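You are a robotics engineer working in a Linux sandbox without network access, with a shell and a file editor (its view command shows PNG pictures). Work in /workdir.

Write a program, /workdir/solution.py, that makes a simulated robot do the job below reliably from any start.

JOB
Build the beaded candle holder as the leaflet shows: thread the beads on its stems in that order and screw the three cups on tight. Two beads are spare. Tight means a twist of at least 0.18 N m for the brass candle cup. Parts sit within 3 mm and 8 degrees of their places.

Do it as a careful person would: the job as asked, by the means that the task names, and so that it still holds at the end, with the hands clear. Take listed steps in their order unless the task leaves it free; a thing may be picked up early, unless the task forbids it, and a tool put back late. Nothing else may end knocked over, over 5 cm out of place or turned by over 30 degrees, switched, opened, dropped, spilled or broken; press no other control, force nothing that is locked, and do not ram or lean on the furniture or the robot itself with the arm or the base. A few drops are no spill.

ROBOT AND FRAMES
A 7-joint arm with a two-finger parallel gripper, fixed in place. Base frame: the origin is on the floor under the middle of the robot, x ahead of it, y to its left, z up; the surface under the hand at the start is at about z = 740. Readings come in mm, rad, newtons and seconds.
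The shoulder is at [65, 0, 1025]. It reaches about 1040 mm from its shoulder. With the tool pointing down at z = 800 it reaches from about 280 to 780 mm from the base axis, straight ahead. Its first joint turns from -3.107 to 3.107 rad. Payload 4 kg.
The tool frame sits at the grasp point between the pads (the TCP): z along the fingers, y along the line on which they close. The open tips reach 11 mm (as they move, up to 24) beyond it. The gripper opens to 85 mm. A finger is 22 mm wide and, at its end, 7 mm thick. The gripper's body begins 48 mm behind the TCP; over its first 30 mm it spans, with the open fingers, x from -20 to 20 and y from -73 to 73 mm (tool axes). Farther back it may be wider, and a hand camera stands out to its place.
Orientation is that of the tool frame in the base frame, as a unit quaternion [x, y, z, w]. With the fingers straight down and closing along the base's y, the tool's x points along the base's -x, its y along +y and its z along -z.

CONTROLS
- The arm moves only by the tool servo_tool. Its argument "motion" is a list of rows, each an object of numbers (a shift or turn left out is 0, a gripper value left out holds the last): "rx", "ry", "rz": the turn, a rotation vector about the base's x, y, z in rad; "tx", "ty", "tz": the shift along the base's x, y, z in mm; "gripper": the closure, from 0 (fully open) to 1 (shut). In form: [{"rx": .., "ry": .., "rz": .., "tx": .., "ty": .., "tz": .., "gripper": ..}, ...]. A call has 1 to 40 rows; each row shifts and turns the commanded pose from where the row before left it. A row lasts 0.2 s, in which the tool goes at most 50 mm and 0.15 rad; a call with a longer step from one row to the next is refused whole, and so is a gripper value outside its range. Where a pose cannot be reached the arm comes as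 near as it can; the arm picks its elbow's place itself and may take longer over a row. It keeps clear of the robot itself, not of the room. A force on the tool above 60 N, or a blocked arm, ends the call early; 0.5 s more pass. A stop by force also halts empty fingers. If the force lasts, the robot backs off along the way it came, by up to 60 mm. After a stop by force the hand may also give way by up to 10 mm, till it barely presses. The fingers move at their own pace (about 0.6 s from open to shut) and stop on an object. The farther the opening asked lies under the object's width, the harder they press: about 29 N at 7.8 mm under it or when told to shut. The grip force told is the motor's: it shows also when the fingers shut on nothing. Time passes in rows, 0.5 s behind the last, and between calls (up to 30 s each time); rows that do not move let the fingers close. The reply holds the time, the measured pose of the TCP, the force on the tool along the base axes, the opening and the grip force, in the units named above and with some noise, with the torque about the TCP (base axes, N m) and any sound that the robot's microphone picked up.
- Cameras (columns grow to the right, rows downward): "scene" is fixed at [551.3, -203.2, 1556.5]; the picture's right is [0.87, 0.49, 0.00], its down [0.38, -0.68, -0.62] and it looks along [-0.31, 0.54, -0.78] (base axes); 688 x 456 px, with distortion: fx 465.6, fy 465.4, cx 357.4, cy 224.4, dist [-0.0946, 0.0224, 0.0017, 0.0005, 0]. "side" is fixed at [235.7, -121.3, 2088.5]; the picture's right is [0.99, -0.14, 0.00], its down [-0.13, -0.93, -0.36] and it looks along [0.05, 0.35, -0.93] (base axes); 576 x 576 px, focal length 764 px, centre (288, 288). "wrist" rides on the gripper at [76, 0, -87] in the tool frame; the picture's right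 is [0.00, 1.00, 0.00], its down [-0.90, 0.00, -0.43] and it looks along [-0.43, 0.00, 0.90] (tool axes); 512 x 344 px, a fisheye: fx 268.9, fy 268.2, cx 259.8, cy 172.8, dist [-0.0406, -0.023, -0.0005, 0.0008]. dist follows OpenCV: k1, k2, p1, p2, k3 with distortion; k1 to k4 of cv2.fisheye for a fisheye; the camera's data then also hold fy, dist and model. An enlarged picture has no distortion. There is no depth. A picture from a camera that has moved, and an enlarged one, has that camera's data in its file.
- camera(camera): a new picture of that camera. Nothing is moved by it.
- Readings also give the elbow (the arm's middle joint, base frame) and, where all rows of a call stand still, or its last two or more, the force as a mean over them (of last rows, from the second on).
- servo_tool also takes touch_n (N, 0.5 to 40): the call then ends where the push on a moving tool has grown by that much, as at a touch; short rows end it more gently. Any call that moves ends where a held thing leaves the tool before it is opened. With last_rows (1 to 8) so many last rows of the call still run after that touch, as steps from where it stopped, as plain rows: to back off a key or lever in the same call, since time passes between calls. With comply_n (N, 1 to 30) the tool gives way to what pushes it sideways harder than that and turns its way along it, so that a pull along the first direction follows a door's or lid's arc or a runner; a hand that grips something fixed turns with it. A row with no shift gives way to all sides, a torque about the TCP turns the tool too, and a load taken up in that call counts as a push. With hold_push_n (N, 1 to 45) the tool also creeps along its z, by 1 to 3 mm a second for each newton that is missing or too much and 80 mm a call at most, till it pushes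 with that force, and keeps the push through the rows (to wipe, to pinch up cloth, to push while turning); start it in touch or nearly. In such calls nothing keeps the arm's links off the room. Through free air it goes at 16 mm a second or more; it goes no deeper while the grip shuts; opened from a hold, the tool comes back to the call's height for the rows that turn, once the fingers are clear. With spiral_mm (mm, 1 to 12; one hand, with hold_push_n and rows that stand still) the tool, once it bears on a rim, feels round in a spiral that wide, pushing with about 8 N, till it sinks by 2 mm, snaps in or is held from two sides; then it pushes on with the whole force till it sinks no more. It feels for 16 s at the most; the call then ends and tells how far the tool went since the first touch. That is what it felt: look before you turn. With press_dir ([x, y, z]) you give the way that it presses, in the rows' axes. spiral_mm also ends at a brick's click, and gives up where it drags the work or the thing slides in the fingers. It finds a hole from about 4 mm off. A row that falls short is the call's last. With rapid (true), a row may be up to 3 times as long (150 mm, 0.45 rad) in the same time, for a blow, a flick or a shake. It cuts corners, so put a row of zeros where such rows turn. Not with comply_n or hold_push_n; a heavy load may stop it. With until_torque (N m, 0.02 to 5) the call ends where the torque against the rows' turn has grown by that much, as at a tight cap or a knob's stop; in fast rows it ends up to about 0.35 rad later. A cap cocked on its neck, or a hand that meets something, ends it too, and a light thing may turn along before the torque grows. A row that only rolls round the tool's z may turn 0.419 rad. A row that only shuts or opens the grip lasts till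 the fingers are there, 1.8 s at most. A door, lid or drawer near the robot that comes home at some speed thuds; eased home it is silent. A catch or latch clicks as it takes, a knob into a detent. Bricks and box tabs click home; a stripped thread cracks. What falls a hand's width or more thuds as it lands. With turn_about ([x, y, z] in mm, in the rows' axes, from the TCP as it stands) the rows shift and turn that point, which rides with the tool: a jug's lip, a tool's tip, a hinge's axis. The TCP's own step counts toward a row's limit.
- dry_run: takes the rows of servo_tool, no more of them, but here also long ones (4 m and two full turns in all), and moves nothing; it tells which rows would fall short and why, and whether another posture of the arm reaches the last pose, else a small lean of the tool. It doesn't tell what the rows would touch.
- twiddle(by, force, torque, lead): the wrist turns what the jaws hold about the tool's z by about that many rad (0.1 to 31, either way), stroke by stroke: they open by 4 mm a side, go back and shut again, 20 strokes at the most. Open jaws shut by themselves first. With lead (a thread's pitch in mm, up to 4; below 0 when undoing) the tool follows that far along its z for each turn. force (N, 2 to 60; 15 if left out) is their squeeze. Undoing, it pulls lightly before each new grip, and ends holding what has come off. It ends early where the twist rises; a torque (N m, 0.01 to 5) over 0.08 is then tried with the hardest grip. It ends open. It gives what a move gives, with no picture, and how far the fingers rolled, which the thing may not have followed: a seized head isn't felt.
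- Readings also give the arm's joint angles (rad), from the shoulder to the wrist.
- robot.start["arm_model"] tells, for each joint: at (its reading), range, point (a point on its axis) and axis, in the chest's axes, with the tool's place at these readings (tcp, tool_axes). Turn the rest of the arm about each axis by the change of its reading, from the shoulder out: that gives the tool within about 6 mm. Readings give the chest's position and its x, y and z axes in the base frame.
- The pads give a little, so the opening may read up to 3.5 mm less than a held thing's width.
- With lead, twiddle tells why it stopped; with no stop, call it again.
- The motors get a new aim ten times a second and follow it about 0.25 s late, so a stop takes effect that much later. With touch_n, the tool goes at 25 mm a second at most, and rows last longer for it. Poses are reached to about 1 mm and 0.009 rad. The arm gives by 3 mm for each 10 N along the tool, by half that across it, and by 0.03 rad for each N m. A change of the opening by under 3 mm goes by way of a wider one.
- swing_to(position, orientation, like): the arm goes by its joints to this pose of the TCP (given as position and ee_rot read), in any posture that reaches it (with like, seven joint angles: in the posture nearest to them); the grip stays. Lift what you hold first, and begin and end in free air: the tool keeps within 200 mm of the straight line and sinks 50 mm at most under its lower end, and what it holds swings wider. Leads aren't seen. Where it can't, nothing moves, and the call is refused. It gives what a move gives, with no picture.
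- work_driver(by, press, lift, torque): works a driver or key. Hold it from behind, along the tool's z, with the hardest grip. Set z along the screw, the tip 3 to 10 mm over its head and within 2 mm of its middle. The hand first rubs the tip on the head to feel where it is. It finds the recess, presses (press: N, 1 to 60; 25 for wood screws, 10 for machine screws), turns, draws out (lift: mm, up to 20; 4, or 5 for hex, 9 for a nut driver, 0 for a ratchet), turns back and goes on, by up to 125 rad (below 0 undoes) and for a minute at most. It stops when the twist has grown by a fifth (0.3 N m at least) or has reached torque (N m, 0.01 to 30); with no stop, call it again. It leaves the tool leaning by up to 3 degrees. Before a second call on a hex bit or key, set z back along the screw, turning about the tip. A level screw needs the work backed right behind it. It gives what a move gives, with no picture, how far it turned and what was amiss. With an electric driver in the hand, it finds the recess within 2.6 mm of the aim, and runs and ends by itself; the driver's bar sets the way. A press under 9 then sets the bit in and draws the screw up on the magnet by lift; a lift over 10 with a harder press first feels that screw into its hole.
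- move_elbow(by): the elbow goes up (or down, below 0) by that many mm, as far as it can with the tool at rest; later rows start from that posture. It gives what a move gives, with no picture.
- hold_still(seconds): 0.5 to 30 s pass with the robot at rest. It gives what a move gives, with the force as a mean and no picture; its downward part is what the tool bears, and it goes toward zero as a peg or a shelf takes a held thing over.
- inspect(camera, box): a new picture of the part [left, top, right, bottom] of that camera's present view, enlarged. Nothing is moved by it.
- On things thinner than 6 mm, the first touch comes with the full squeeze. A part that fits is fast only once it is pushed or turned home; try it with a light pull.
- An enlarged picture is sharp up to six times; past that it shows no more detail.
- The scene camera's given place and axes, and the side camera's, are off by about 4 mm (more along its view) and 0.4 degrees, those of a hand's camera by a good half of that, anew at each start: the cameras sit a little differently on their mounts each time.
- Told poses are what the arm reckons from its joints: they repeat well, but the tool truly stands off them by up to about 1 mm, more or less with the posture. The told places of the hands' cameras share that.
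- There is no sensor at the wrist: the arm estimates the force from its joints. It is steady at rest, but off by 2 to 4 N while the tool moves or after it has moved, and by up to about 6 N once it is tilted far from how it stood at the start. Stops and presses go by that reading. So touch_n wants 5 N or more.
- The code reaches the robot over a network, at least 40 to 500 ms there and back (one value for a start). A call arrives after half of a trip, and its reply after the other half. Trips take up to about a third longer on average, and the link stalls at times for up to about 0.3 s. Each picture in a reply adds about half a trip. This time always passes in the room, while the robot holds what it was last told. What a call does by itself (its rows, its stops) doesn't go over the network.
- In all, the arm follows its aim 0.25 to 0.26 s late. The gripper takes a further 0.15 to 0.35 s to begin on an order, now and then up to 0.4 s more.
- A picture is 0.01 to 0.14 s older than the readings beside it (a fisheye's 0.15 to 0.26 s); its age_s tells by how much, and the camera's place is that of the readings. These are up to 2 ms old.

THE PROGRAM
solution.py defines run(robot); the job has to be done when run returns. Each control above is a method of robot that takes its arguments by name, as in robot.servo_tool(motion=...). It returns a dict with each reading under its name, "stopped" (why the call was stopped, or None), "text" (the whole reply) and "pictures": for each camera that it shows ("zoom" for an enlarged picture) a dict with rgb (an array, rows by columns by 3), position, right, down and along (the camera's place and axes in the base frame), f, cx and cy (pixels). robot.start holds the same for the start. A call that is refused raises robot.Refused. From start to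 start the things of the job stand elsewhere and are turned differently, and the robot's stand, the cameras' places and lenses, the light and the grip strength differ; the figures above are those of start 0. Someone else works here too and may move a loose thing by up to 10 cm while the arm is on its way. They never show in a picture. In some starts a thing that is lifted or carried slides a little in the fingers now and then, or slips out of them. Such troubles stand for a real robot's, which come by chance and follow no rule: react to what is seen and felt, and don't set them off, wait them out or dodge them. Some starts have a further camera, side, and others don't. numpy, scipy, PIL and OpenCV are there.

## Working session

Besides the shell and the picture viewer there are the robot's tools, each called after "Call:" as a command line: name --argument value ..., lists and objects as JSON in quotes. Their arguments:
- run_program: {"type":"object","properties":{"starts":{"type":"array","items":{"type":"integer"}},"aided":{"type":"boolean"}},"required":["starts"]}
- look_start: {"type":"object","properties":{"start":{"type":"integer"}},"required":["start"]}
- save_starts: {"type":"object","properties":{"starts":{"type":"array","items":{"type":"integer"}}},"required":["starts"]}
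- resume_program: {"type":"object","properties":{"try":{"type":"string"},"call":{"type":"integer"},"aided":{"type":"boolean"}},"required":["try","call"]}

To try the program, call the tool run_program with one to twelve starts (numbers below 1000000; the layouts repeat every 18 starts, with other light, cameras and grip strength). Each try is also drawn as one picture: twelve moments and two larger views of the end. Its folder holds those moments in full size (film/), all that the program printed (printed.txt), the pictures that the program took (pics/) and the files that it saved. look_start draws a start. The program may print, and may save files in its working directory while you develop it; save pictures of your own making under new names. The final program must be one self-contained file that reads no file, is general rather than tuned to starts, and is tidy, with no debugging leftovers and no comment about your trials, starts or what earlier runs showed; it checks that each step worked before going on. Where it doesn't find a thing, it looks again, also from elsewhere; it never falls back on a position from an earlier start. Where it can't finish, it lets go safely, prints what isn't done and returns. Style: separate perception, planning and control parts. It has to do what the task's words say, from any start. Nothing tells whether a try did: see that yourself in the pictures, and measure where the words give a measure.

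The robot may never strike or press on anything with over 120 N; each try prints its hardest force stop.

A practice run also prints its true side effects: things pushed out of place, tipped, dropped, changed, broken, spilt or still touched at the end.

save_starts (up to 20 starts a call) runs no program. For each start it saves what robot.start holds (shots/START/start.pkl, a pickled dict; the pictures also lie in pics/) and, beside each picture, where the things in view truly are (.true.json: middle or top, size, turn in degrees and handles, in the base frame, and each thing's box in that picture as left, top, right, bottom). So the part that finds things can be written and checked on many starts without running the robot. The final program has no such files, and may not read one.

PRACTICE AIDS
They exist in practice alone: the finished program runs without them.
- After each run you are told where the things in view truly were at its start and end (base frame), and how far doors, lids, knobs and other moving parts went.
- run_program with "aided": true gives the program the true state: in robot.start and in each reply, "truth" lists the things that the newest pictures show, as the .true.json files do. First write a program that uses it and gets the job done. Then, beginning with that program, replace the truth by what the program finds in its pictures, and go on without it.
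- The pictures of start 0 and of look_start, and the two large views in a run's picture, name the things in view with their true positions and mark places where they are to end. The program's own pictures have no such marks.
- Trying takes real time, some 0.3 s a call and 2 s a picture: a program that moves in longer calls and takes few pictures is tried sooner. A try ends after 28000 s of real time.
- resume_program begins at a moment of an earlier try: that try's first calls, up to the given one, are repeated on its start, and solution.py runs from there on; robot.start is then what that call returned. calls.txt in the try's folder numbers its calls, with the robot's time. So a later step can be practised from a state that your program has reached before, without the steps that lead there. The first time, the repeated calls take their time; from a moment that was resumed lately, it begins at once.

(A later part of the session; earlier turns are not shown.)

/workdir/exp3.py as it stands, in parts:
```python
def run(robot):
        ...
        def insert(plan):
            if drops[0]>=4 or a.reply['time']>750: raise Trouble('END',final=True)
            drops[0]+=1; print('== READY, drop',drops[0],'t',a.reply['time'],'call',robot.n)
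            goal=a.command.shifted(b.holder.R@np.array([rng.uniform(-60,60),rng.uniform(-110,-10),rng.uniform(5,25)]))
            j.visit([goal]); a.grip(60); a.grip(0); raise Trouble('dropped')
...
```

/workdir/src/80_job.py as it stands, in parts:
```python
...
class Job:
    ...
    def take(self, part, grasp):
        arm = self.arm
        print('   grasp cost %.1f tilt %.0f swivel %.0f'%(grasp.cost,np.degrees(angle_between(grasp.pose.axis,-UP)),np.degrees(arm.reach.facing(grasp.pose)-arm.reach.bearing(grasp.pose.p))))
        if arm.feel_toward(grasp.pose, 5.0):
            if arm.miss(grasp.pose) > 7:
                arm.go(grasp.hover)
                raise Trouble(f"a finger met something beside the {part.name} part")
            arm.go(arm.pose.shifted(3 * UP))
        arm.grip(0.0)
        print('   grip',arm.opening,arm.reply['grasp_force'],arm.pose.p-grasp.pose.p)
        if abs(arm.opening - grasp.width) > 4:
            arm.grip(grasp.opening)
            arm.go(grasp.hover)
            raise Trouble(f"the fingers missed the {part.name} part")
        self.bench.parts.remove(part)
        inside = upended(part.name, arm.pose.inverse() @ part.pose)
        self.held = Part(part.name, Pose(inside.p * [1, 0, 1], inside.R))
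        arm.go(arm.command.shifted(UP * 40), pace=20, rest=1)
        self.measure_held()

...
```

Call:
run_program --starts '[18,19,20,21,22,23,24,25]'

```text
start 18: the program ran to its end; ended at 360 s after 202 calls; force stops 0; side effects: candle cup2 is still touched; candle cup2 was dropped, not set down; picture: runs/047_start18/film.png
truly, at the start (base frame, mm): orange bicone bead middle [281.0, 344.0, 751.0], turned 22.0 degrees; white disc bead middle [232.0, 678.0, 750.0], turned 116.0 degrees; blue round bead middle [125.0, 379.0, 751.0], turned 150.0 degrees; teal wheel bead middle [-65.0, 660.0, 748.0], turned -27.0 degrees; red barrel bead middle [287.0, 253.0, 754.0], turned -98.0 degrees; black drum bead middle [54.0, 724.0, 755.0], turned 71.0 degrees; white disc bead middle [623.0, 233.0, 745.0], turned 174.0 degrees; red barrel bead middle [138.0, 439.0, 754.0], turned 135.0 degrees; teal wheel bead middle [576.0, 138.0, 748.0], turned 131.0 degrees; orange bicone bead middle [198.0, 396.0, 751.0], turned 176.0 degrees; blue round bead middle [179.0, 700.0, 756.0], turned -155.0 degrees; orange bicone bead middle [468.0, 473.0, 751.0], turned -136.0 degrees; white disc bead middle [386.0, 144.0, 745.0], turned -176.0 degrees; blue round bead middle [448.0, 254.0, 756.0], turned -29.0 degrees; teal wheel bead middle [470.0, 105.0, 748.0], turned -137.0 degrees; red barrel bead middle [246.0, 453.0, 754.0], turned -145.0 degrees
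truly, at the end (base frame, mm): orange bicone bead middle [281.0, 344.0, 751.0], turned 22.0 degrees; white disc bead middle [232.0, 678.0, 750.0], turned 116.0 degrees; blue round bead middle [125.0, 379.0, 751.0], turned 150.0 degrees; teal wheel bead middle [-65.0, 660.0, 748.0], turned -27.0 degrees; red barrel bead middle [287.0, 253.0, 754.0], turned -98.0 degrees; black drum bead middle [54.0, 724.0, 755.0], turned 71.0 degrees; white disc bead middle [623.0, 233.0, 745.0], turned 174.0 degrees; red barrel bead middle [138.0, 439.0, 754.0], turned 135.0 degrees; teal wheel bead middle [576.0, 138.0, 748.0], turned 131.0 degrees; orange bicone bead middle [198.0, 396.0, 751.0], turned 176.0 degrees; blue round bead middle [179.0, 700.0, 756.0], turned -155.0 degrees; orange bicone bead middle [468.0, 473.0, 751.0], turned -136.0 degrees; white disc bead middle [386.0, 144.0, 745.0], turned -176.0 degrees; blue round bead middle [448.0, 254.0, 756.0], turned -29.0 degrees; teal wheel bead middle [470.0, 105.0, 748.0], turned -137.0 degrees; red barrel bead middle [188.0, 494.0, 751.0], turned 36.0 degrees

start 19: the program ran to its end; ended at 426 s after 257 calls; force stops 0; side effects: candle cup1 is still touched; candle cup1 was dropped, not set down; picture: runs/047_start19/film.png
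truly, at the start (base frame, mm): orange bicone bead middle [581.0, 437.0, 751.0], turned 37.0 degrees; white disc bead middle [278.0, 640.0, 745.0], turned 53.0 degrees; blue round bead middle [140.0, 601.0, 756.0], turned 101.0 degrees; teal wheel bead middle [311.0, 598.0, 748.0], turned 147.0 degrees; red barrel bead middle [688.0, 273.0, 754.0], turned -98.0 degrees; black drum bead middle [-20.0, 700.0, 750.0], turned 137.0 degrees; white disc bead middle [414.0, 509.0, 745.0], turned -37.0 degrees; red barrel bead middle [94.0, 459.0, 754.0], turned -171.0 degrees; teal wheel bead middle [364.0, 263.0, 748.0], turned 164.0 degrees; orange bicone bead middle [320.0, 305.0, 751.0], turned 132.0 degrees; blue round bead middle [37.0, 483.0, 751.0], turned 165.0 degrees; orange bicone bead middle [560.0, 184.0, 756.0], turned 4.0 degrees; white disc bead middle [674.0, 360.0, 745.0], turned -108.0 degrees; blue round bead middle [204.0, 319.0, 751.0], turned 138.0 degrees; teal wheel bead middle [396.0, 129.0, 748.0], turned 64.0 degrees; red barrel bead middle [686.0, 144.0, 754.0], turned 87.0 degrees
truly, at the end (base frame, mm): orange bicone bead middle [581.0, 437.0, 751.0], turned 37.0 degrees; white disc bead middle [278.0, 640.0, 745.0], turned 53.0 degrees; blue round bead middle [140.0, 601.0, 756.0], turned 101.0 degrees; teal wheel bead middle [311.0, 598.0, 748.0], turned 147.0 degrees; red barrel bead middle [688.0, 273.0, 754.0], turned -98.0 degrees; black drum bead middle [-20.0, 700.0, 750.0], turned 137.0 degrees; white disc bead middle [414.0, 509.0, 745.0], turned -37.0 degrees; red barrel bead middle [94.0, 459.0, 754.0], turned -171.0 degrees; teal wheel bead middle [364.0, 263.0, 748.0], turned 164.0 degrees; orange bicone bead middle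 [320.0, 305.0, 751.0], turned 132.0 degrees; blue round bead middle [37.0, 483.0, 751.0], turned 165.0 degrees; orange bicone bead middle [560.0, 184.0, 756.0], turned 4.0 degrees; white disc bead middle [674.0, 360.0, 745.0], turned -108.0 degrees; blue round bead middle [205.0, 316.0, 751.0], turned 140.0 degrees; teal wheel bead middle [396.0, 129.0, 748.0], turned 64.0 degrees; red barrel bead middle [686.0, 144.0, 754.0], turned 87.0 degrees

start 20: the program ran to its end; ended at 511 s after 335 calls; force stops 0; side effects: candle cup0 is still touched; candle cup0 was dropped, not set down; picture: runs/047_start20/film.png
truly, at the start (base frame, mm): orange bicone bead middle [676.0, 90.0, 751.0], turned -148.0 degrees; white disc bead middle [459.0, 177.0, 745.0], turned 18.0 degrees; blue round bead middle [649.0, 421.0, 751.0], turned -137.0 degrees; teal wheel bead middle [449.0, 640.0, 748.0], turned 12.0 degrees; red barrel bead middle [592.0, -41.0, 759.0], turned 10.0 degrees; black drum bead middle [481.0, 504.0, 755.0], turned -168.0 degrees; white disc bead middle [707.0, -167.0, 745.0], turned -128.0 degrees; red barrel bead middle [492.0, 552.0, 759.0], turned 61.0 degrees; teal wheel bead middle [379.0, 57.0, 748.0], turned -93.0 degrees; orange bicone bead middle [431.0, 486.0, 756.0], turned 122.0 degrees; blue round bead middle [378.0, 316.0, 751.0], turned 114.0 degrees; orange bicone bead middle [608.0, 24.0, 756.0], turned 134.0 degrees; white disc bead middle [510.0, 28.0, 749.0], turned -160.0 degrees; blue round bead middle [439.0, 115.0, 751.0], turned 120.0 degrees; teal wheel bead middle [483.0, -233.0, 748.0], turned -26.0 degrees; red barrel bead middle [456.0, 274.0, 754.0], turned 157.0 degrees
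truly, at the end (base frame, mm): orange bicone bead middle [676.0, 90.0, 751.0], turned -148.0 degrees; white disc bead middle [459.0, 177.0, 745.0], turned 18.0 degrees; blue round bead middle [649.0, 421.0, 751.0], turned -137.0 degrees; teal wheel bead middle [449.0, 640.0, 748.0], turned 12.0 degrees; red barrel bead middle [592.0, -41.0, 759.0], turned 10.0 degrees; black drum bead middle [481.0, 504.0, 755.0], turned -168.0 degrees; white disc bead middle [707.0, -167.0, 745.0], turned -128.0 degrees; red barrel bead middle [492.0, 552.0, 759.0], turned 61.0 degrees; teal wheel bead middle [379.0, 57.0, 748.0], turned -93.0 degrees; orange bicone bead middle [431.0, 486.0, 756.0], turned 122.0 degrees; blue round bead middle [378.0, 316.0, 751.0], turned 114.0 degrees; orange bicone bead middle [608.0, 24.0, 756.0], turned 134.0 degrees; white disc bead middle [510.0, 28.0, 749.0], turned -160.0 degrees; blue round bead middle [439.0, 115.0, 751.0], turned 120.0 degrees; teal wheel bead middle [483.0, -233.0, 748.0], turned -26.0 degrees; red barrel bead middle [456.0, 274.0, 754.0], turned 157.0 degrees

start 21: the program ran to its end; ended at 833 s after 522 calls; force stops 0; side effects: candle cup1 is still touched; picture: runs/047_start21/film.png
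truly, at the start (base frame, mm): orange bicone bead middle [480.0, 211.0, 751.0], turned 18.0 degrees; white disc bead middle [682.0, 388.0, 745.0], turned -64.0 degrees; blue round bead middle [378.0, 663.0, 751.0], turned 83.0 degrees; teal wheel bead middle [425.0, 436.0, 748.0], turned 171.0 degrees; red barrel bead middle [656.0, 266.0, 754.0], turned -45.0 degrees; black drum bead middle [361.0, 375.0, 750.0], turned 69.0 degrees; white disc bead middle [368.0, 101.0, 745.0], turned -43.0 degrees; red barrel bead middle [494.0, 499.0, 754.0], turned 121.0 degrees; teal wheel bead middle [747.0, -16.0, 748.0], turned 135.0 degrees; orange bicone bead middle [388.0, 268.0, 751.0], turned -3.0 degrees; blue round bead middle [662.0, 689.0, 751.0], turned 26.0 degrees; orange bicone bead middle [648.0, 213.0, 751.0], turned -74.0 degrees; white disc bead middle [523.0, -22.0, 750.0], turned 76.0 degrees; blue round bead middle [661.0, 68.0, 751.0], turned 132.0 degrees; teal wheel bead middle [524.0, 155.0, 753.0], turned -24.0 degrees; red barrel bead middle [477.0, 99.0, 759.0], turned -76.0 degrees
truly, at the end (base frame, mm): orange bicone bead middle [480.0, 211.0, 751.0], turned 18.0 degrees; white disc bead middle [682.0, 388.0, 745.0], turned -64.0 degrees; blue round bead middle [378.0, 663.0, 751.0], turned 83.0 degrees; teal wheel bead middle [425.0, 436.0, 748.0], turned 171.0 degrees; red barrel bead middle [656.0, 266.0, 754.0], turned -45.0 degrees; black drum bead middle [361.0, 375.0, 750.0], turned 69.0 degrees; white disc bead middle [368.0, 101.0, 745.0], turned -43.0 degrees; red barrel bead middle [494.0, 499.0, 754.0], turned 121.0 degrees; teal wheel bead middle [747.0, -16.0, 748.0], turned 135.0 degrees; orange bicone bead middle [388.0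, 268.0, 751.0], turned -3.0 degrees; blue round bead middle [662.0, 689.0, 751.0], turned 26.0 degrees; orange bicone bead middle [648.0, 213.0, 751.0], turned -74.0 degrees; white disc bead middle [523.0, -22.0, 750.0], turned 76.0 degrees; blue round bead middle [661.0, 68.0, 751.0], turned 132.0 degrees; teal wheel bead middle [524.0, 155.0, 753.0], turned -24.0 degrees; red barrel bead middle [477.0, 99.0, 759.0], turned -76.0 degrees

start 22: the program ran to its end; ended at 3192 s after 2050 calls; force stops 0; side effects: none; picture: runs/047_start22/film.png
truly, at the start (base frame, mm): orange bicone bead middle [502.0, 585.0, 751.0], turned 84.0 degrees; white disc bead middle [177.0, 796.0, 750.0], turned -116.0 degrees; blue round bead middle [57.0, 696.0, 751.0], turned -7.0 degrees; teal wheel bead middle [227.0, 654.0, 751.0], turned -32.0 degrees; red barrel bead middle [378.0, 344.0, 754.0], turned 104.0 degrees; black drum bead middle [104.0, 663.0, 750.0], turned -45.0 degrees; white disc bead middle [418.0, 390.0, 745.0], turned -17.0 degrees; red barrel bead middle [173.0, 711.0, 759.0], turned 122.0 degrees; teal wheel bead middle [761.0, 228.0, 748.0], turned -171.0 degrees; orange bicone bead middle [565.0, 501.0, 751.0], turned 150.0 degrees; blue round bead middle [454.0, 613.0, 751.0], turned 154.0 degrees; orange bicone bead middle [631.0, 449.0, 751.0], turned 52.0 degrees; white disc bead middle [649.0, 381.0, 745.0], turned -47.0 degrees; blue round bead middle [564.0, 225.0, 756.0], turned -104.0 degrees; teal wheel bead middle [719.0, 146.0, 748.0], turned -56.0 degrees; red barrel bead middle [769.0, 306.0, 754.0], turned 142.0 degrees
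truly, at the end (base frame, mm): orange bicone bead middle [502.0, 585.0, 751.0], turned 84.0 degrees; white disc bead middle [177.0, 796.0, 750.0], turned -116.0 degrees; teal wheel bead middle [227.0, 654.0, 751.0], turned -32.0 degrees; red barrel bead middle [378.0, 344.0, 754.0], turned 104.0 degrees; black drum bead middle [104.0, 663.0, 750.0], turned -45.0 degrees; white disc bead middle [418.0, 386.0, 745.0], turned -20.0 degrees; red barrel bead middle [173.0, 711.0, 759.0], turned 122.0 degrees; teal wheel bead middle [761.0, 228.0, 748.0], turned -171.0 degrees; orange bicone bead middle [565.0, 501.0, 751.0], turned 150.0 degrees; blue round bead middle [454.0, 613.0, 751.0], turned 154.0 degrees; orange bicone bead middle [631.0, 449.0, 751.0], turned 52.0 degrees; white disc bead middle [649.0, 381.0, 745.0], turned -47.0 degrees; blue round bead middle [564.0, 225.0, 756.0], turned -104.0 degrees; teal wheel bead middle [719.0, 146.0, 748.0], turned -56.0 degrees; red barrel bead middle [769.0, 306.0, 754.0], turned 142.0 degrees; brass candle cup middle [256.0, 510.0, 759.0], turned -29.0 degrees

start 23: the program ran to its end; ended at 275 s after 172 calls; force stops 0; side effects: candle cup0 is still touched; candle cup0 was dropped, not set down; picture: runs/047_start23/film.png
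truly, at the start (base frame, mm): orange bicone bead middle [622.0, 393.0, 751.0], turned 11.0 degrees; white disc bead middle [187.0, 756.0, 745.0], turned -29.0 degrees; blue round bead middle [291.0, 372.0, 751.0], turned -147.0 degrees; teal wheel bead middle [175.0, 565.0, 753.0], turned -159.0 degrees; red barrel bead middle [372.0, 144.0, 754.0], turned 155.0 degrees; black drum bead middle [50.0, 454.0, 750.0], turned -151.0 degrees; white disc bead middle [511.0, 247.0, 750.0], turned -55.0 degrees; red barrel bead middle [23.0, 531.0, 751.0], turned 124.0 degrees; teal wheel bead middle [726.0, 300.0, 748.0], turned -104.0 degrees; orange bicone bead middle [-4.0, 644.0, 751.0], turned -4.0 degrees; blue round bead middle [105.0, 629.0, 756.0], turned 81.0 degrees; orange bicone bead middle [666.0, 103.0, 751.0], turned 12.0 degrees; white disc bead middle [489.0, 69.0, 748.0], turned -59.0 degrees; blue round bead middle [517.0, 399.0, 751.0], turned -49.0 degrees; teal wheel bead middle [630.0, 291.0, 748.0], turned 55.0 degrees; red barrel bead middle [327.0, 181.0, 754.0], turned 174.0 degrees
truly, at the end (base frame, mm): orange bicone bead middle [622.0, 393.0, 751.0], turned 11.0 degrees; white disc bead middle [187.0, 756.0, 745.0], turned -29.0 degrees; blue round bead middle [288.0, 383.0, 751.0], turned -143.0 degrees; teal wheel bead middle [175.0, 565.0, 753.0], turned -159.0 degrees; red barrel bead middle [372.0, 144.0, 754.0], turned 155.0 degrees; black drum bead middle [50.0, 454.0, 750.0], turned -151.0 degrees; white disc bead middle [511.0, 247.0, 750.0], turned -55.0 degrees; red barrel bead middle [23.0, 531.0, 751.0], turned 124.0 degrees; teal wheel bead middle [726.0, 300.0, 748.0], turned -104.0 degrees; orange bicone bead middle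 [-4.0, 644.0, 751.0], turned -4.0 degrees; blue round bead middle [105.0, 629.0, 756.0], turned 81.0 degrees; orange bicone bead middle [666.0, 103.0, 751.0], turned 12.0 degrees; white disc bead middle [489.0, 69.0, 748.0], turned -59.0 degrees; blue round bead middle [517.0, 399.0, 751.0], turned -49.0 degrees; teal wheel bead middle [630.0, 291.0, 748.0], turned 55.0 degrees; red barrel bead middle [327.0, 181.0, 754.0], turned 174.0 degrees

start 24: the program ran to its end; ended at 456 s after 293 calls; force stops 0; side effects: candle cup0 is still touched; candle cup0 was dropped, not set down; picture: runs/047_start24/film.png
truly, at the start (base frame, mm): orange bicone bead middle [671.0, 149.0, 751.0], turned -18.0 degrees; white disc bead middle [471.0, 222.0, 745.0], turned -120.0 degrees; blue round bead middle [479.0, 149.0, 751.0], turned 79.0 degrees; teal wheel bead middle [380.0, 282.0, 748.0], turned 16.0 degrees; red barrel bead middle [365.0, 58.0, 754.0], turned 56.0 degrees; black drum bead middle [476.0, 617.0, 750.0], turned 148.0 degrees; white disc bead middle [416.0, -128.0, 749.0], turned -15.0 degrees; red barrel bead middle [415.0, 603.0, 754.0], turned 46.0 degrees; teal wheel bead middle [472.0, -107.0, 753.0], turned 79.0 degrees; orange bicone bead middle [584.0, 426.0, 756.0], turned -109.0 degrees; blue round bead middle [675.0, 599.0, 751.0], turned -102.0 degrees; orange bicone bead middle [371.0, -230.0, 751.0], turned 55.0 degrees; white disc bead middle [652.0, 42.0, 745.0], turned -35.0 degrees; blue round bead middle [425.0, 40.0, 751.0], turned 40.0 degrees; teal wheel bead middle [719.0, -143.0, 748.0], turned 101.0 degrees; red barrel bead middle [548.0, -273.0, 754.0], turned -91.0 degrees
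truly, at the end (base frame, mm): orange bicone bead middle [671.0, 149.0, 751.0], turned -18.0 degrees; white disc bead middle [471.0, 222.0, 745.0], turned -120.0 degrees; blue round bead middle [465.0, 148.0, 751.0], turned 71.0 degrees; teal wheel bead middle [380.0, 282.0, 748.0], turned 16.0 degrees; red barrel bead middle [365.0, 58.0, 754.0], turned 56.0 degrees; black drum bead middle [476.0, 617.0, 750.0], turned 148.0 degrees; white disc bead middle [416.0, -128.0, 749.0], turned -15.0 degrees; red barrel bead middle [415.0, 603.0, 754.0], turned 46.0 degrees; teal wheel bead middle [472.0, -107.0, 753.0], turned 79.0 degrees; orange bicone bead middle [584.0, 426.0, 756.0], turned -109.0 degrees; blue round bead middle [675.0, 599.0, 751.0], turned -102.0 degrees; orange bicone bead middle [371.0, -230.0, 751.0], turned 55.0 degrees; white disc bead middle [652.0, 42.0, 745.0], turned -35.0 degrees; blue round bead middle [425.0, 40.0, 751.0], turned 40.0 degrees; teal wheel bead middle [719.0, -143.0, 748.0], turned 101.0 degrees; red barrel bead middle [548.0, -273.0, 754.0], turned -91.0 degrees

start 25: the program ran to its end; ended at 2790 s after 1788 calls; force stops 0; side effects: none; picture: runs/047_start25/film.png
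truly, at the start (base frame, mm): orange bicone bead middle [554.0, 500.0, 751.0], turned 56.0 degrees; white disc bead middle [448.0, 634.0, 745.0], turned -120.0 degrees; blue round bead middle [48.0, 649.0, 751.0], turned -43.0 degrees; teal wheel bead middle [11.0, 777.0, 748.0], turned 100.0 degrees; red barrel bead middle [388.0, 414.0, 754.0], turned 10.0 degrees; black drum bead middle [88.0, 574.0, 750.0], turned -114.0 degrees; white disc bead middle [530.0, 138.0, 745.0], turned 49.0 degrees; red barrel bead middle [78.0, 722.0, 759.0], turned -131.0 degrees; teal wheel bead middle [348.0, 347.0, 748.0], turned -36.0 degrees; orange bicone bead middle [104.0, 779.0, 756.0], turned 4.0 degrees; blue round bead middle [254.0, 577.0, 751.0], turned 172.0 degrees; orange bicone bead middle [786.0, 326.0, 751.0], turned 61.0 degrees; white disc bead middle [478.0, 374.0, 750.0], turned -133.0 degrees; blue round bead middle [693.0, 402.0, 751.0], turned -7.0 degrees; teal wheel bead middle [603.0, 202.0, 751.0], turned 125.0 degrees; red barrel bead middle [318.0, 386.0, 754.0], turned 147.0 degrees
truly, at the end (base frame, mm): orange bicone bead middle [554.0, 500.0, 751.0], turned 56.0 degrees; white disc bead middle [448.0, 634.0, 745.0], turned -120.0 degrees; blue round bead middle [48.0, 649.0, 751.0], turned -43.0 degrees; teal wheel bead middle [11.0, 777.0, 748.0], turned 100.0 degrees; red barrel bead middle [322.0, 467.0, 754.0], turned 11.0 degrees; black drum bead middle [88.0, 574.0, 750.0], turned -114.0 degrees; white disc bead middle [530.0, 138.0, 745.0], turned 49.0 degrees; red barrel bead middle [78.0, 722.0, 759.0], turned -131.0 degrees; teal wheel bead middle [348.0, 347.0, 748.0], turned -36.0 degrees; orange bicone bead middle [104.0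, 779.0, 756.0], turned 4.0 degrees; blue round bead middle [254.0, 577.0, 751.0], turned 172.0 degrees; orange bicone bead middle [786.0, 326.0, 751.0], turned 61.0 degrees; white disc bead middle [478.0, 374.0, 750.0], turned -133.0 degrees; blue round bead middle [693.0, 402.0, 751.0], turned -7.0 degrees; teal wheel bead middle [603.0, 202.0, 751.0], turned 125.0 degrees; red barrel bead middle [318.0, 386.0, 754.0], turned 147.0 degrees
```

```bash
cd /workdir; for r in runs/047_*; do echo "#### $r"; grep -E 'READY|loose cup|TROUBLE|STOP|grasp cost|put down|Error|^survey|limit' $r/log.txt | grep -v 'TROUBLE dropped' | sed -E 's/ hole.*height/ h/; s/^survey.*/S/; s/ +/ /g; s/loose cup/L/; s/grasp cost/G/; s/put down.*/P/' | cut -c1-90 | tr '\n' ';' | sed 's/== READY/\n==/g' | cut -c1-900; echo; done
```

```text
#### runs/047_start18
S; L [556.19 395.79 759.52] tilt 0 sup 0.77 h 0.4; G 0.1 tilt 0 swivel -0;
==, drop 1 t 105.9 call 57;S;S; L [251.04 432.40 761.62] tilt 53 sup 0.45 h 0.8; L [250.77 431.60 761.25] tilt 52 sup 0.79 h 0.4; L [250.90 430.76 761.69] tilt 52 sup 0.84 h 0.9; G 7.3 tilt 55 swivel 35;
==, drop 2 t 237.8 call 132; L [254.97 509.04 786.22] tilt 0 sup 0.81 h 7.2; G 9.6 tilt 10 swivel -30; P; L [146.76 544.06 760.19] tilt 0 sup 0.80 h 1.1; G 0.0 tilt 0 swivel 0;
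==, drop 3 t 294.8 call 166; L [245.60 421.38 760.44] tilt 0 sup 0.80 h 1.3; G 0.9 tilt 0 swivel 30;
==, drop 4 t 322.6 call 183; L [259.70 441.72 760.13] tilt 1 sup 0.74 h 1.0; G 3.5 tilt 0 swivel 120; TROUBLE END;STOP END t 358.8;

#### runs/047_start19
S; L [260.81 359.18 760.09] tilt 0 sup 0.76 h 1.0; G 0.0 tilt 0 swivel 0;
==, drop 1 t 95.8 call 56; L [252.82 383.25 760.10] tilt 0 sup 0.74 h 1.0; G 0.0 tilt 0 swivel 0;
==, drop 2 t 121.5 call 73;S; L [147.82 366.44 760.26] tilt 0 sup 0.80 h 1.2; TROUBLE the fingers find no room at the cup part; L [192.43 344.47 760.65] tilt 112 sup 0.62 h 0.1; L [192.88 344.05 759.61] tilt 112 sup 0.64 h -0.9; G 37.5 tilt 0 swivel 80; P; L [532.20 381.34 759.69] tilt 112 sup 0.70 h -0.8; G 32.0 tilt 0 swivel -0; P; L [532.25 380.82 759.48] tilt 112 sup 0.70 h -1.0; G 32.0 tilt 0 swivel -0; P; L [532.52 380.34 759.91] tilt 112 sup 0.71 h -0.6; G 32.1 tilt 0 swivel 1; P; L [533.57 379.81 759.96] tilt 112 sup 0.70 h -0.6; G 32.3 tilt 0 swivel 3; P; L [533.72 379.33 760.11] tilt 112 sup 0.70 h -0.5; G 32.2 tilt 0 swivel 2; TROUBLE the cup part has slipped out; L [544.34 364.27 760.09] tilt 0 sup 0.76 h 1.0; G 0.0 tilt 0 swivel -0;
==, drop 3 t 321.6 call 196; L [260.76 391.70 760.97] tilt 52 sup 0.75 h 0.2; L [261.68 391.39 761.29] tilt 52 sup 0.77 h 0.5; G 6.9 tilt 55 swivel 85;
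==, drop 4 t 359.1 call 217; L [284.48 401.60 761.29] tilt 52 sup 0.77 h 0.4; L [284.52 401.82 761.71] tilt 52 sup 0.79 h 0.9; G 9.7 tilt 0 swivel 66; P; L [207.61 482.23 760.03] tilt 0 sup 0.77 h 1.0; G 0.0 tilt 0 swivel 0; TROUBLE END;STOP END t 425.2;

#### runs/047_start20
S; L [371.00 395.39 760.20] tilt 0 sup 0.80 h 1.2; G 0.0 tilt 0 swivel -0;
==, drop 1 t 86.4 call 56; L [533.46 255.05 762.44] tilt 164 sup 0.45 h 0.3; L [536.63 257.81 786.21] tilt 0 sup 0.78 h 7.1; L [537.40 257.96 786.17] tilt 0 sup 0.90 h 7.1; TROUBLE there is no free way; TROUBLE there is no free way; TROUBLE there is no free way;S; L [536.64 258.06 786.05] tilt 1 sup 0.84 h 6.9; TROUBLE there is no free way;S; L [537.43 260.50 761.27] tilt 171 sup 0.46 h 0.3; L [536.70 258.42 786.15] tilt 1 sup 0.83 h 7.0; L [537.66 257.78 786.22] tilt 0 sup 0.91 h 7.2; G 10.0 tilt 15 swivel -30; P; L [482.21 337.70 760.20] tilt 0 sup 0.80 h 1.2; G 0.0 tilt 0 swivel -0;
==, drop 2 t 247.0 call 157;S; L [535.62 205.08 762.95] tilt 163 sup 0.37 h 0.6; TROUBLE the cup part is not clearly seen; L [535.83 204.40 762.59] tilt 165 sup 0.40 h 0.5; TROUBLE the cup part is not clearly seen; L [540.05 205.59 761.50] tilt 168 sup 0.33 h -0.1; TROUBLE the cup part is not clearly seen;S; L [536.71 204.97 764.68] tilt 165 sup 0.41 h 2.6; TROUBLE the cup part is not clearly seen;S; L [535.42 204.25 762.25] tilt 167 sup 0.41 h 0.5; TROUBLE the cup part is not clearly seen;S; L [536.31 204.66 763.93] tilt 165 sup 0.42 h 1.8; L [539.49 203.43 786.27] tilt 0 sup 0.78 h 7.2; L [540.68 203.36 786.58] tilt 0 sup 0.85 h 7.5; G 12.1 tilt 15 swivel -0; P; L [480.37 335.56 760.26] tilt 0 sup 0.81 h 1.2; G 0.0 tilt 0 swivel -0;
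==, drop 3 t 461.9 call 300; L [466.18 222.34 760.43] tilt 0 sup 0.81 h 1.4; G 0.9 tilt 0 swivel 45;
==, drop 4 t 486.6 call 317; L [448.12 225.44 760.14] tilt 0 sup 0.80 h 1.1; G 0.6 tilt 0 swivel 30; TROUBLE END;STOP END t 510.9;

#### runs/047_start21
S; L [357.07 556.92 759.84] tilt 0 sup 0.78 h 0.8; G 0.0 tilt 0 swivel 0;
==, drop 1 t 84.8 call 56; L [464.19 366.18 759.97] tilt 0 sup 0.80 h 0.9; G 0.0 tilt 0 swivel -0;
==, drop 2 t 108.0 call 73; L [536.20 387.99 785.75] tilt 0 sup 0.79 h 6.7; L [536.30 388.29 785.74] tilt 0 sup 0.90 h 6.7; L [530.55 394.87 763.22] tilt 21 sup 0.41 h 1.3; TROUBLE the cup part is not clearly seen; L [534.25 384.97 761.03] tilt 169 sup 0.39 h -0.4; TROUBLE the cup part is not clearly seen; L [532.84 385.34 760.05] tilt 167 sup 0.37 h -1.8; TROUBLE the cup part is not clearly seen;S; L [537.46 387.50 765.27] tilt 52 sup 0.33 h 4.4; TROUBLE the cup part is not clearly seen; L [462.39 280.45 759.98] tilt 0 sup 0.80 h 0.9; TROUBLE the fingers find no room at the cup part;S; L [536.65 385.39 760.69] tilt 170 sup 0.46 h -0.4; L [535.51 388.39 785.74] tilt 0 sup 0.79 h 6.7; L [529.92 395.27 761.66] tilt 22 sup 0.41 h -0.3; TROUBLE the cup part is not clearly seen;S; L [536.02 385.03 761.00] tilt 169 sup 0.42 h -0.3; L [535.59 388.15 786.03] tilt 0 sup 0.80 h 7.0; L [532.39 390.

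#### runs/047_start22
S; L [342.17 424.68 759.60] tilt 0 sup 0.77 h 0.5; G 0.0 tilt 0 swivel 0;
==, drop 1 t 83.4 call 56; L [418.57 418.47 760.39] tilt 53 sup 0.67 h -0.4; G 23.2 tilt 0 swivel -134; P; L [472.33 349.48 759.86] tilt 0 sup 0.80 h 0.8; G 1.0 tilt 0 swivel -0;
==, drop 2 t 142.2 call 90; L [446.37 459.03 786.00] tilt 0 sup 0.90 h 7.0; G 8.6 tilt 15 swivel -0; P; L [625.67 112.02 759.60] tilt 0 sup 0.79 h 0.6; G 0.0 tilt 0 swivel -0;
==, drop 3 t 189.2 call 123; L [394.99 498.47 767.26] tilt 165 sup 0.47 h 5.2; L [397.75 498.99 785.60] tilt 0 sup 0.73 h 6.5; L [398.19 496.29 766.28] tilt 166 sup 0.43 h 4.3; G 38.1 tilt 48 swivel -0; TROUBLE the fingers missed the cup part; L [408.45 522.50 786.05] tilt 0 sup 0.78 h 7.0; L [408.48 522.81 786.28] tilt 0 sup 0.87 h 7.2; TROUBLE the fingers find no room at the cup part;S;S;S; L [408.24 523.09 786.19] tilt 0 sup 0.84 h 7.1; TROUBLE the fingers find no room at the cup part;S;S; L [407.92 522.84 786.07] tilt 0 sup 0.79 h 7.0; TROUBLE the fingers find no room at the cup part;S;S; L [408.05 523.18 786.31] tilt 0 sup 0.82 h 7.2; TROUBLE the fingers find no room at the cup part;S;S; L [408.12 523.62 785.89] tilt 0 sup 0.84 h 6.8; TROUBLE the fingers find no room at the cup part;S;S; L [408.01 522.79 785.69] tilt 0 sup 0.80 h 6.6; TROUBLE the fingers find no room at the cup part

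#### runs/047_start23
S; L [377.37 550.80 760.01] tilt 0 sup 0.77 h 0.9; G 0.0 tilt 0 swivel 0;
==, drop 1 t 91.0 call 56;S; L [285.56 436.46 762.69] tilt 77 sup 0.67 h -0.5; L [285.52 435.78 762.38] tilt 77 sup 0.75 h -0.8; G 15.1 tilt 30 swivel -19; P; L [224.77 450.33 759.58] tilt 0 sup 0.82 h 0.5; G 0.6 tilt 0 swivel 0;
==, drop 2 t 198.2 call 120; L [318.54 331.54 759.81] tilt 0 sup 0.79 h 0.7; G 0.9 tilt 0 swivel 45;
==, drop 3 t 223.9 call 137; L [268.83 403.42 760.19] tilt 0 sup 0.80 h 1.1; G 0.9 tilt 0 swivel 45;
==, drop 4 t 249.2 call 154; L [301.09 347.43 759.93] tilt 0 sup 0.81 h 0.9; G 0.9 tilt 0 swivel 45; TROUBLE END;STOP END t 274.4;

#### runs/047_start24
S; L [395.44 484.87 760.10] tilt 0 sup 0.81 h 1.0; G 0.0 tilt 0 swivel 0;S;
==, drop 1 t 119.0 call 76;S;S; L [503.68 149.38 761.39] tilt 52 sup 0.76 h 0.6; L [504.12 148.50 760.67] tilt 53 sup 0.80 h -0.1; G 10.5 tilt 30 swivel -20; P; L [407.80 393.85 759.77] tilt 0 sup 0.81 h 0.7; G 0.0 tilt 0 swivel -0;
==, drop 2 t 248.1 call 159; L [527.52 198.02 760.16] tilt 166 sup 0.41 h -1.7; TROUBLE the cup part is not clearly seen; L [527.31 198.43 759.59] tilt 166 sup 0.38 h -2.4; TROUBLE the cup part is not clearly seen; L [528.77 202.80 761.12] tilt 172 sup 0.50 h 0.3; L [534.23 201.25 766.06] tilt 164 sup 0.42 h 3.8; G 38.1 tilt 48 swivel -46; P; L [669.42 -26.34 761.72] tilt 52 sup 0.76 h 0.9; L [669.76 -26.10 762.21] tilt 52 sup 0.78 h 1.4; G 8.3 tilt 0 swivel 1; P; L [654.82 -51.92 760.06] tilt 0 sup 0.79 h 1.0; G 0.0 tilt 0 swivel -0;
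==, drop 3 t 350.6 call 226; L [422.38 141.41 760.96] tilt 53 sup 0.75 h 0.2; G 13.5 tilt 0 swivel 8; P; L [651.12 -26.64 759.72] tilt 0 sup 0.85 h 0.7; G 1.0 tilt 0 swivel -0;
==, drop 4 t 404.9 call 259; L [539.38 210.34 786.07] tilt 0 sup 0.90 h 7.1; G 9.3 tilt 15 swivel -30; P; L [655.77 -39.84 760.07] tilt 0 sup 0.80 h 1.0; G 0.0 tilt 0 swivel -0; TROUBLE END;STOP END t 455.2;

#### runs/047_start25
S; L [299.93 474.78 759.67] tilt 0 sup 0.77 h 0.6; G 0.1 tilt 0 swivel 0;
==, drop 1 t 90.0 call 56; L [385.18 473.28 759.78] tilt 0 sup 0.75 h 0.7; G 5.8 tilt 0 swivel -30;
==, drop 2 t 114.8 call 73; L [359.99 536.42 760.11] tilt 167 sup 0.40 h -1.7; TROUBLE the cup part is not clearly seen; L [359.61 540.68 785.71] tilt 0 sup 0.89 h 6.7; G 10.2 tilt 15 swivel -15; P; L [261.35 507.63 759.76] tilt 0 sup 0.78 h 0.7; G 0.0 tilt 0 swivel 0;
==, drop 3 t 167.3 call 110; L [356.76 503.13 760.58] tilt 110 sup 0.64 h 0.2; TROUBLE the fingers find no room at the cup part;S;S; L [356.80 503.03 760.39] tilt 110 sup 0.66 h -0.0; TROUBLE the fingers find no room at the cup part;S;S; L [357.00 503.06 760.68] tilt 110 sup 0.67 h 0.3; TROUBLE the fingers find no room at the cup part;S;S; L [356.71 502.92 760.63] tilt 110 sup 0.64 h 0.2; TROUBLE the fingers find no room at the cup part;S;S; L [356.54 503.15 760.65] tilt 110 sup 0.65 h 0.3; TROUBLE the fingers find no room at the cup part;S;S; L [356.53 502.89 760.78] tilt 110 sup 0.65 h 0.4; TROUBLE the fingers find no room at the cup part;S;S; L [356.63 503.33 760.87] tilt 110 sup 0.66 h 0.5; TROUBLE the fingers find no room at the cup part;S;S; L [356.39 503.13 760.55] tilt 110 sup 0.65 h 0.2; TROUBLE the fingers find no room at the cup part;S;S; L [356.72 503.20 760.60] tilt 110 sup 
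```

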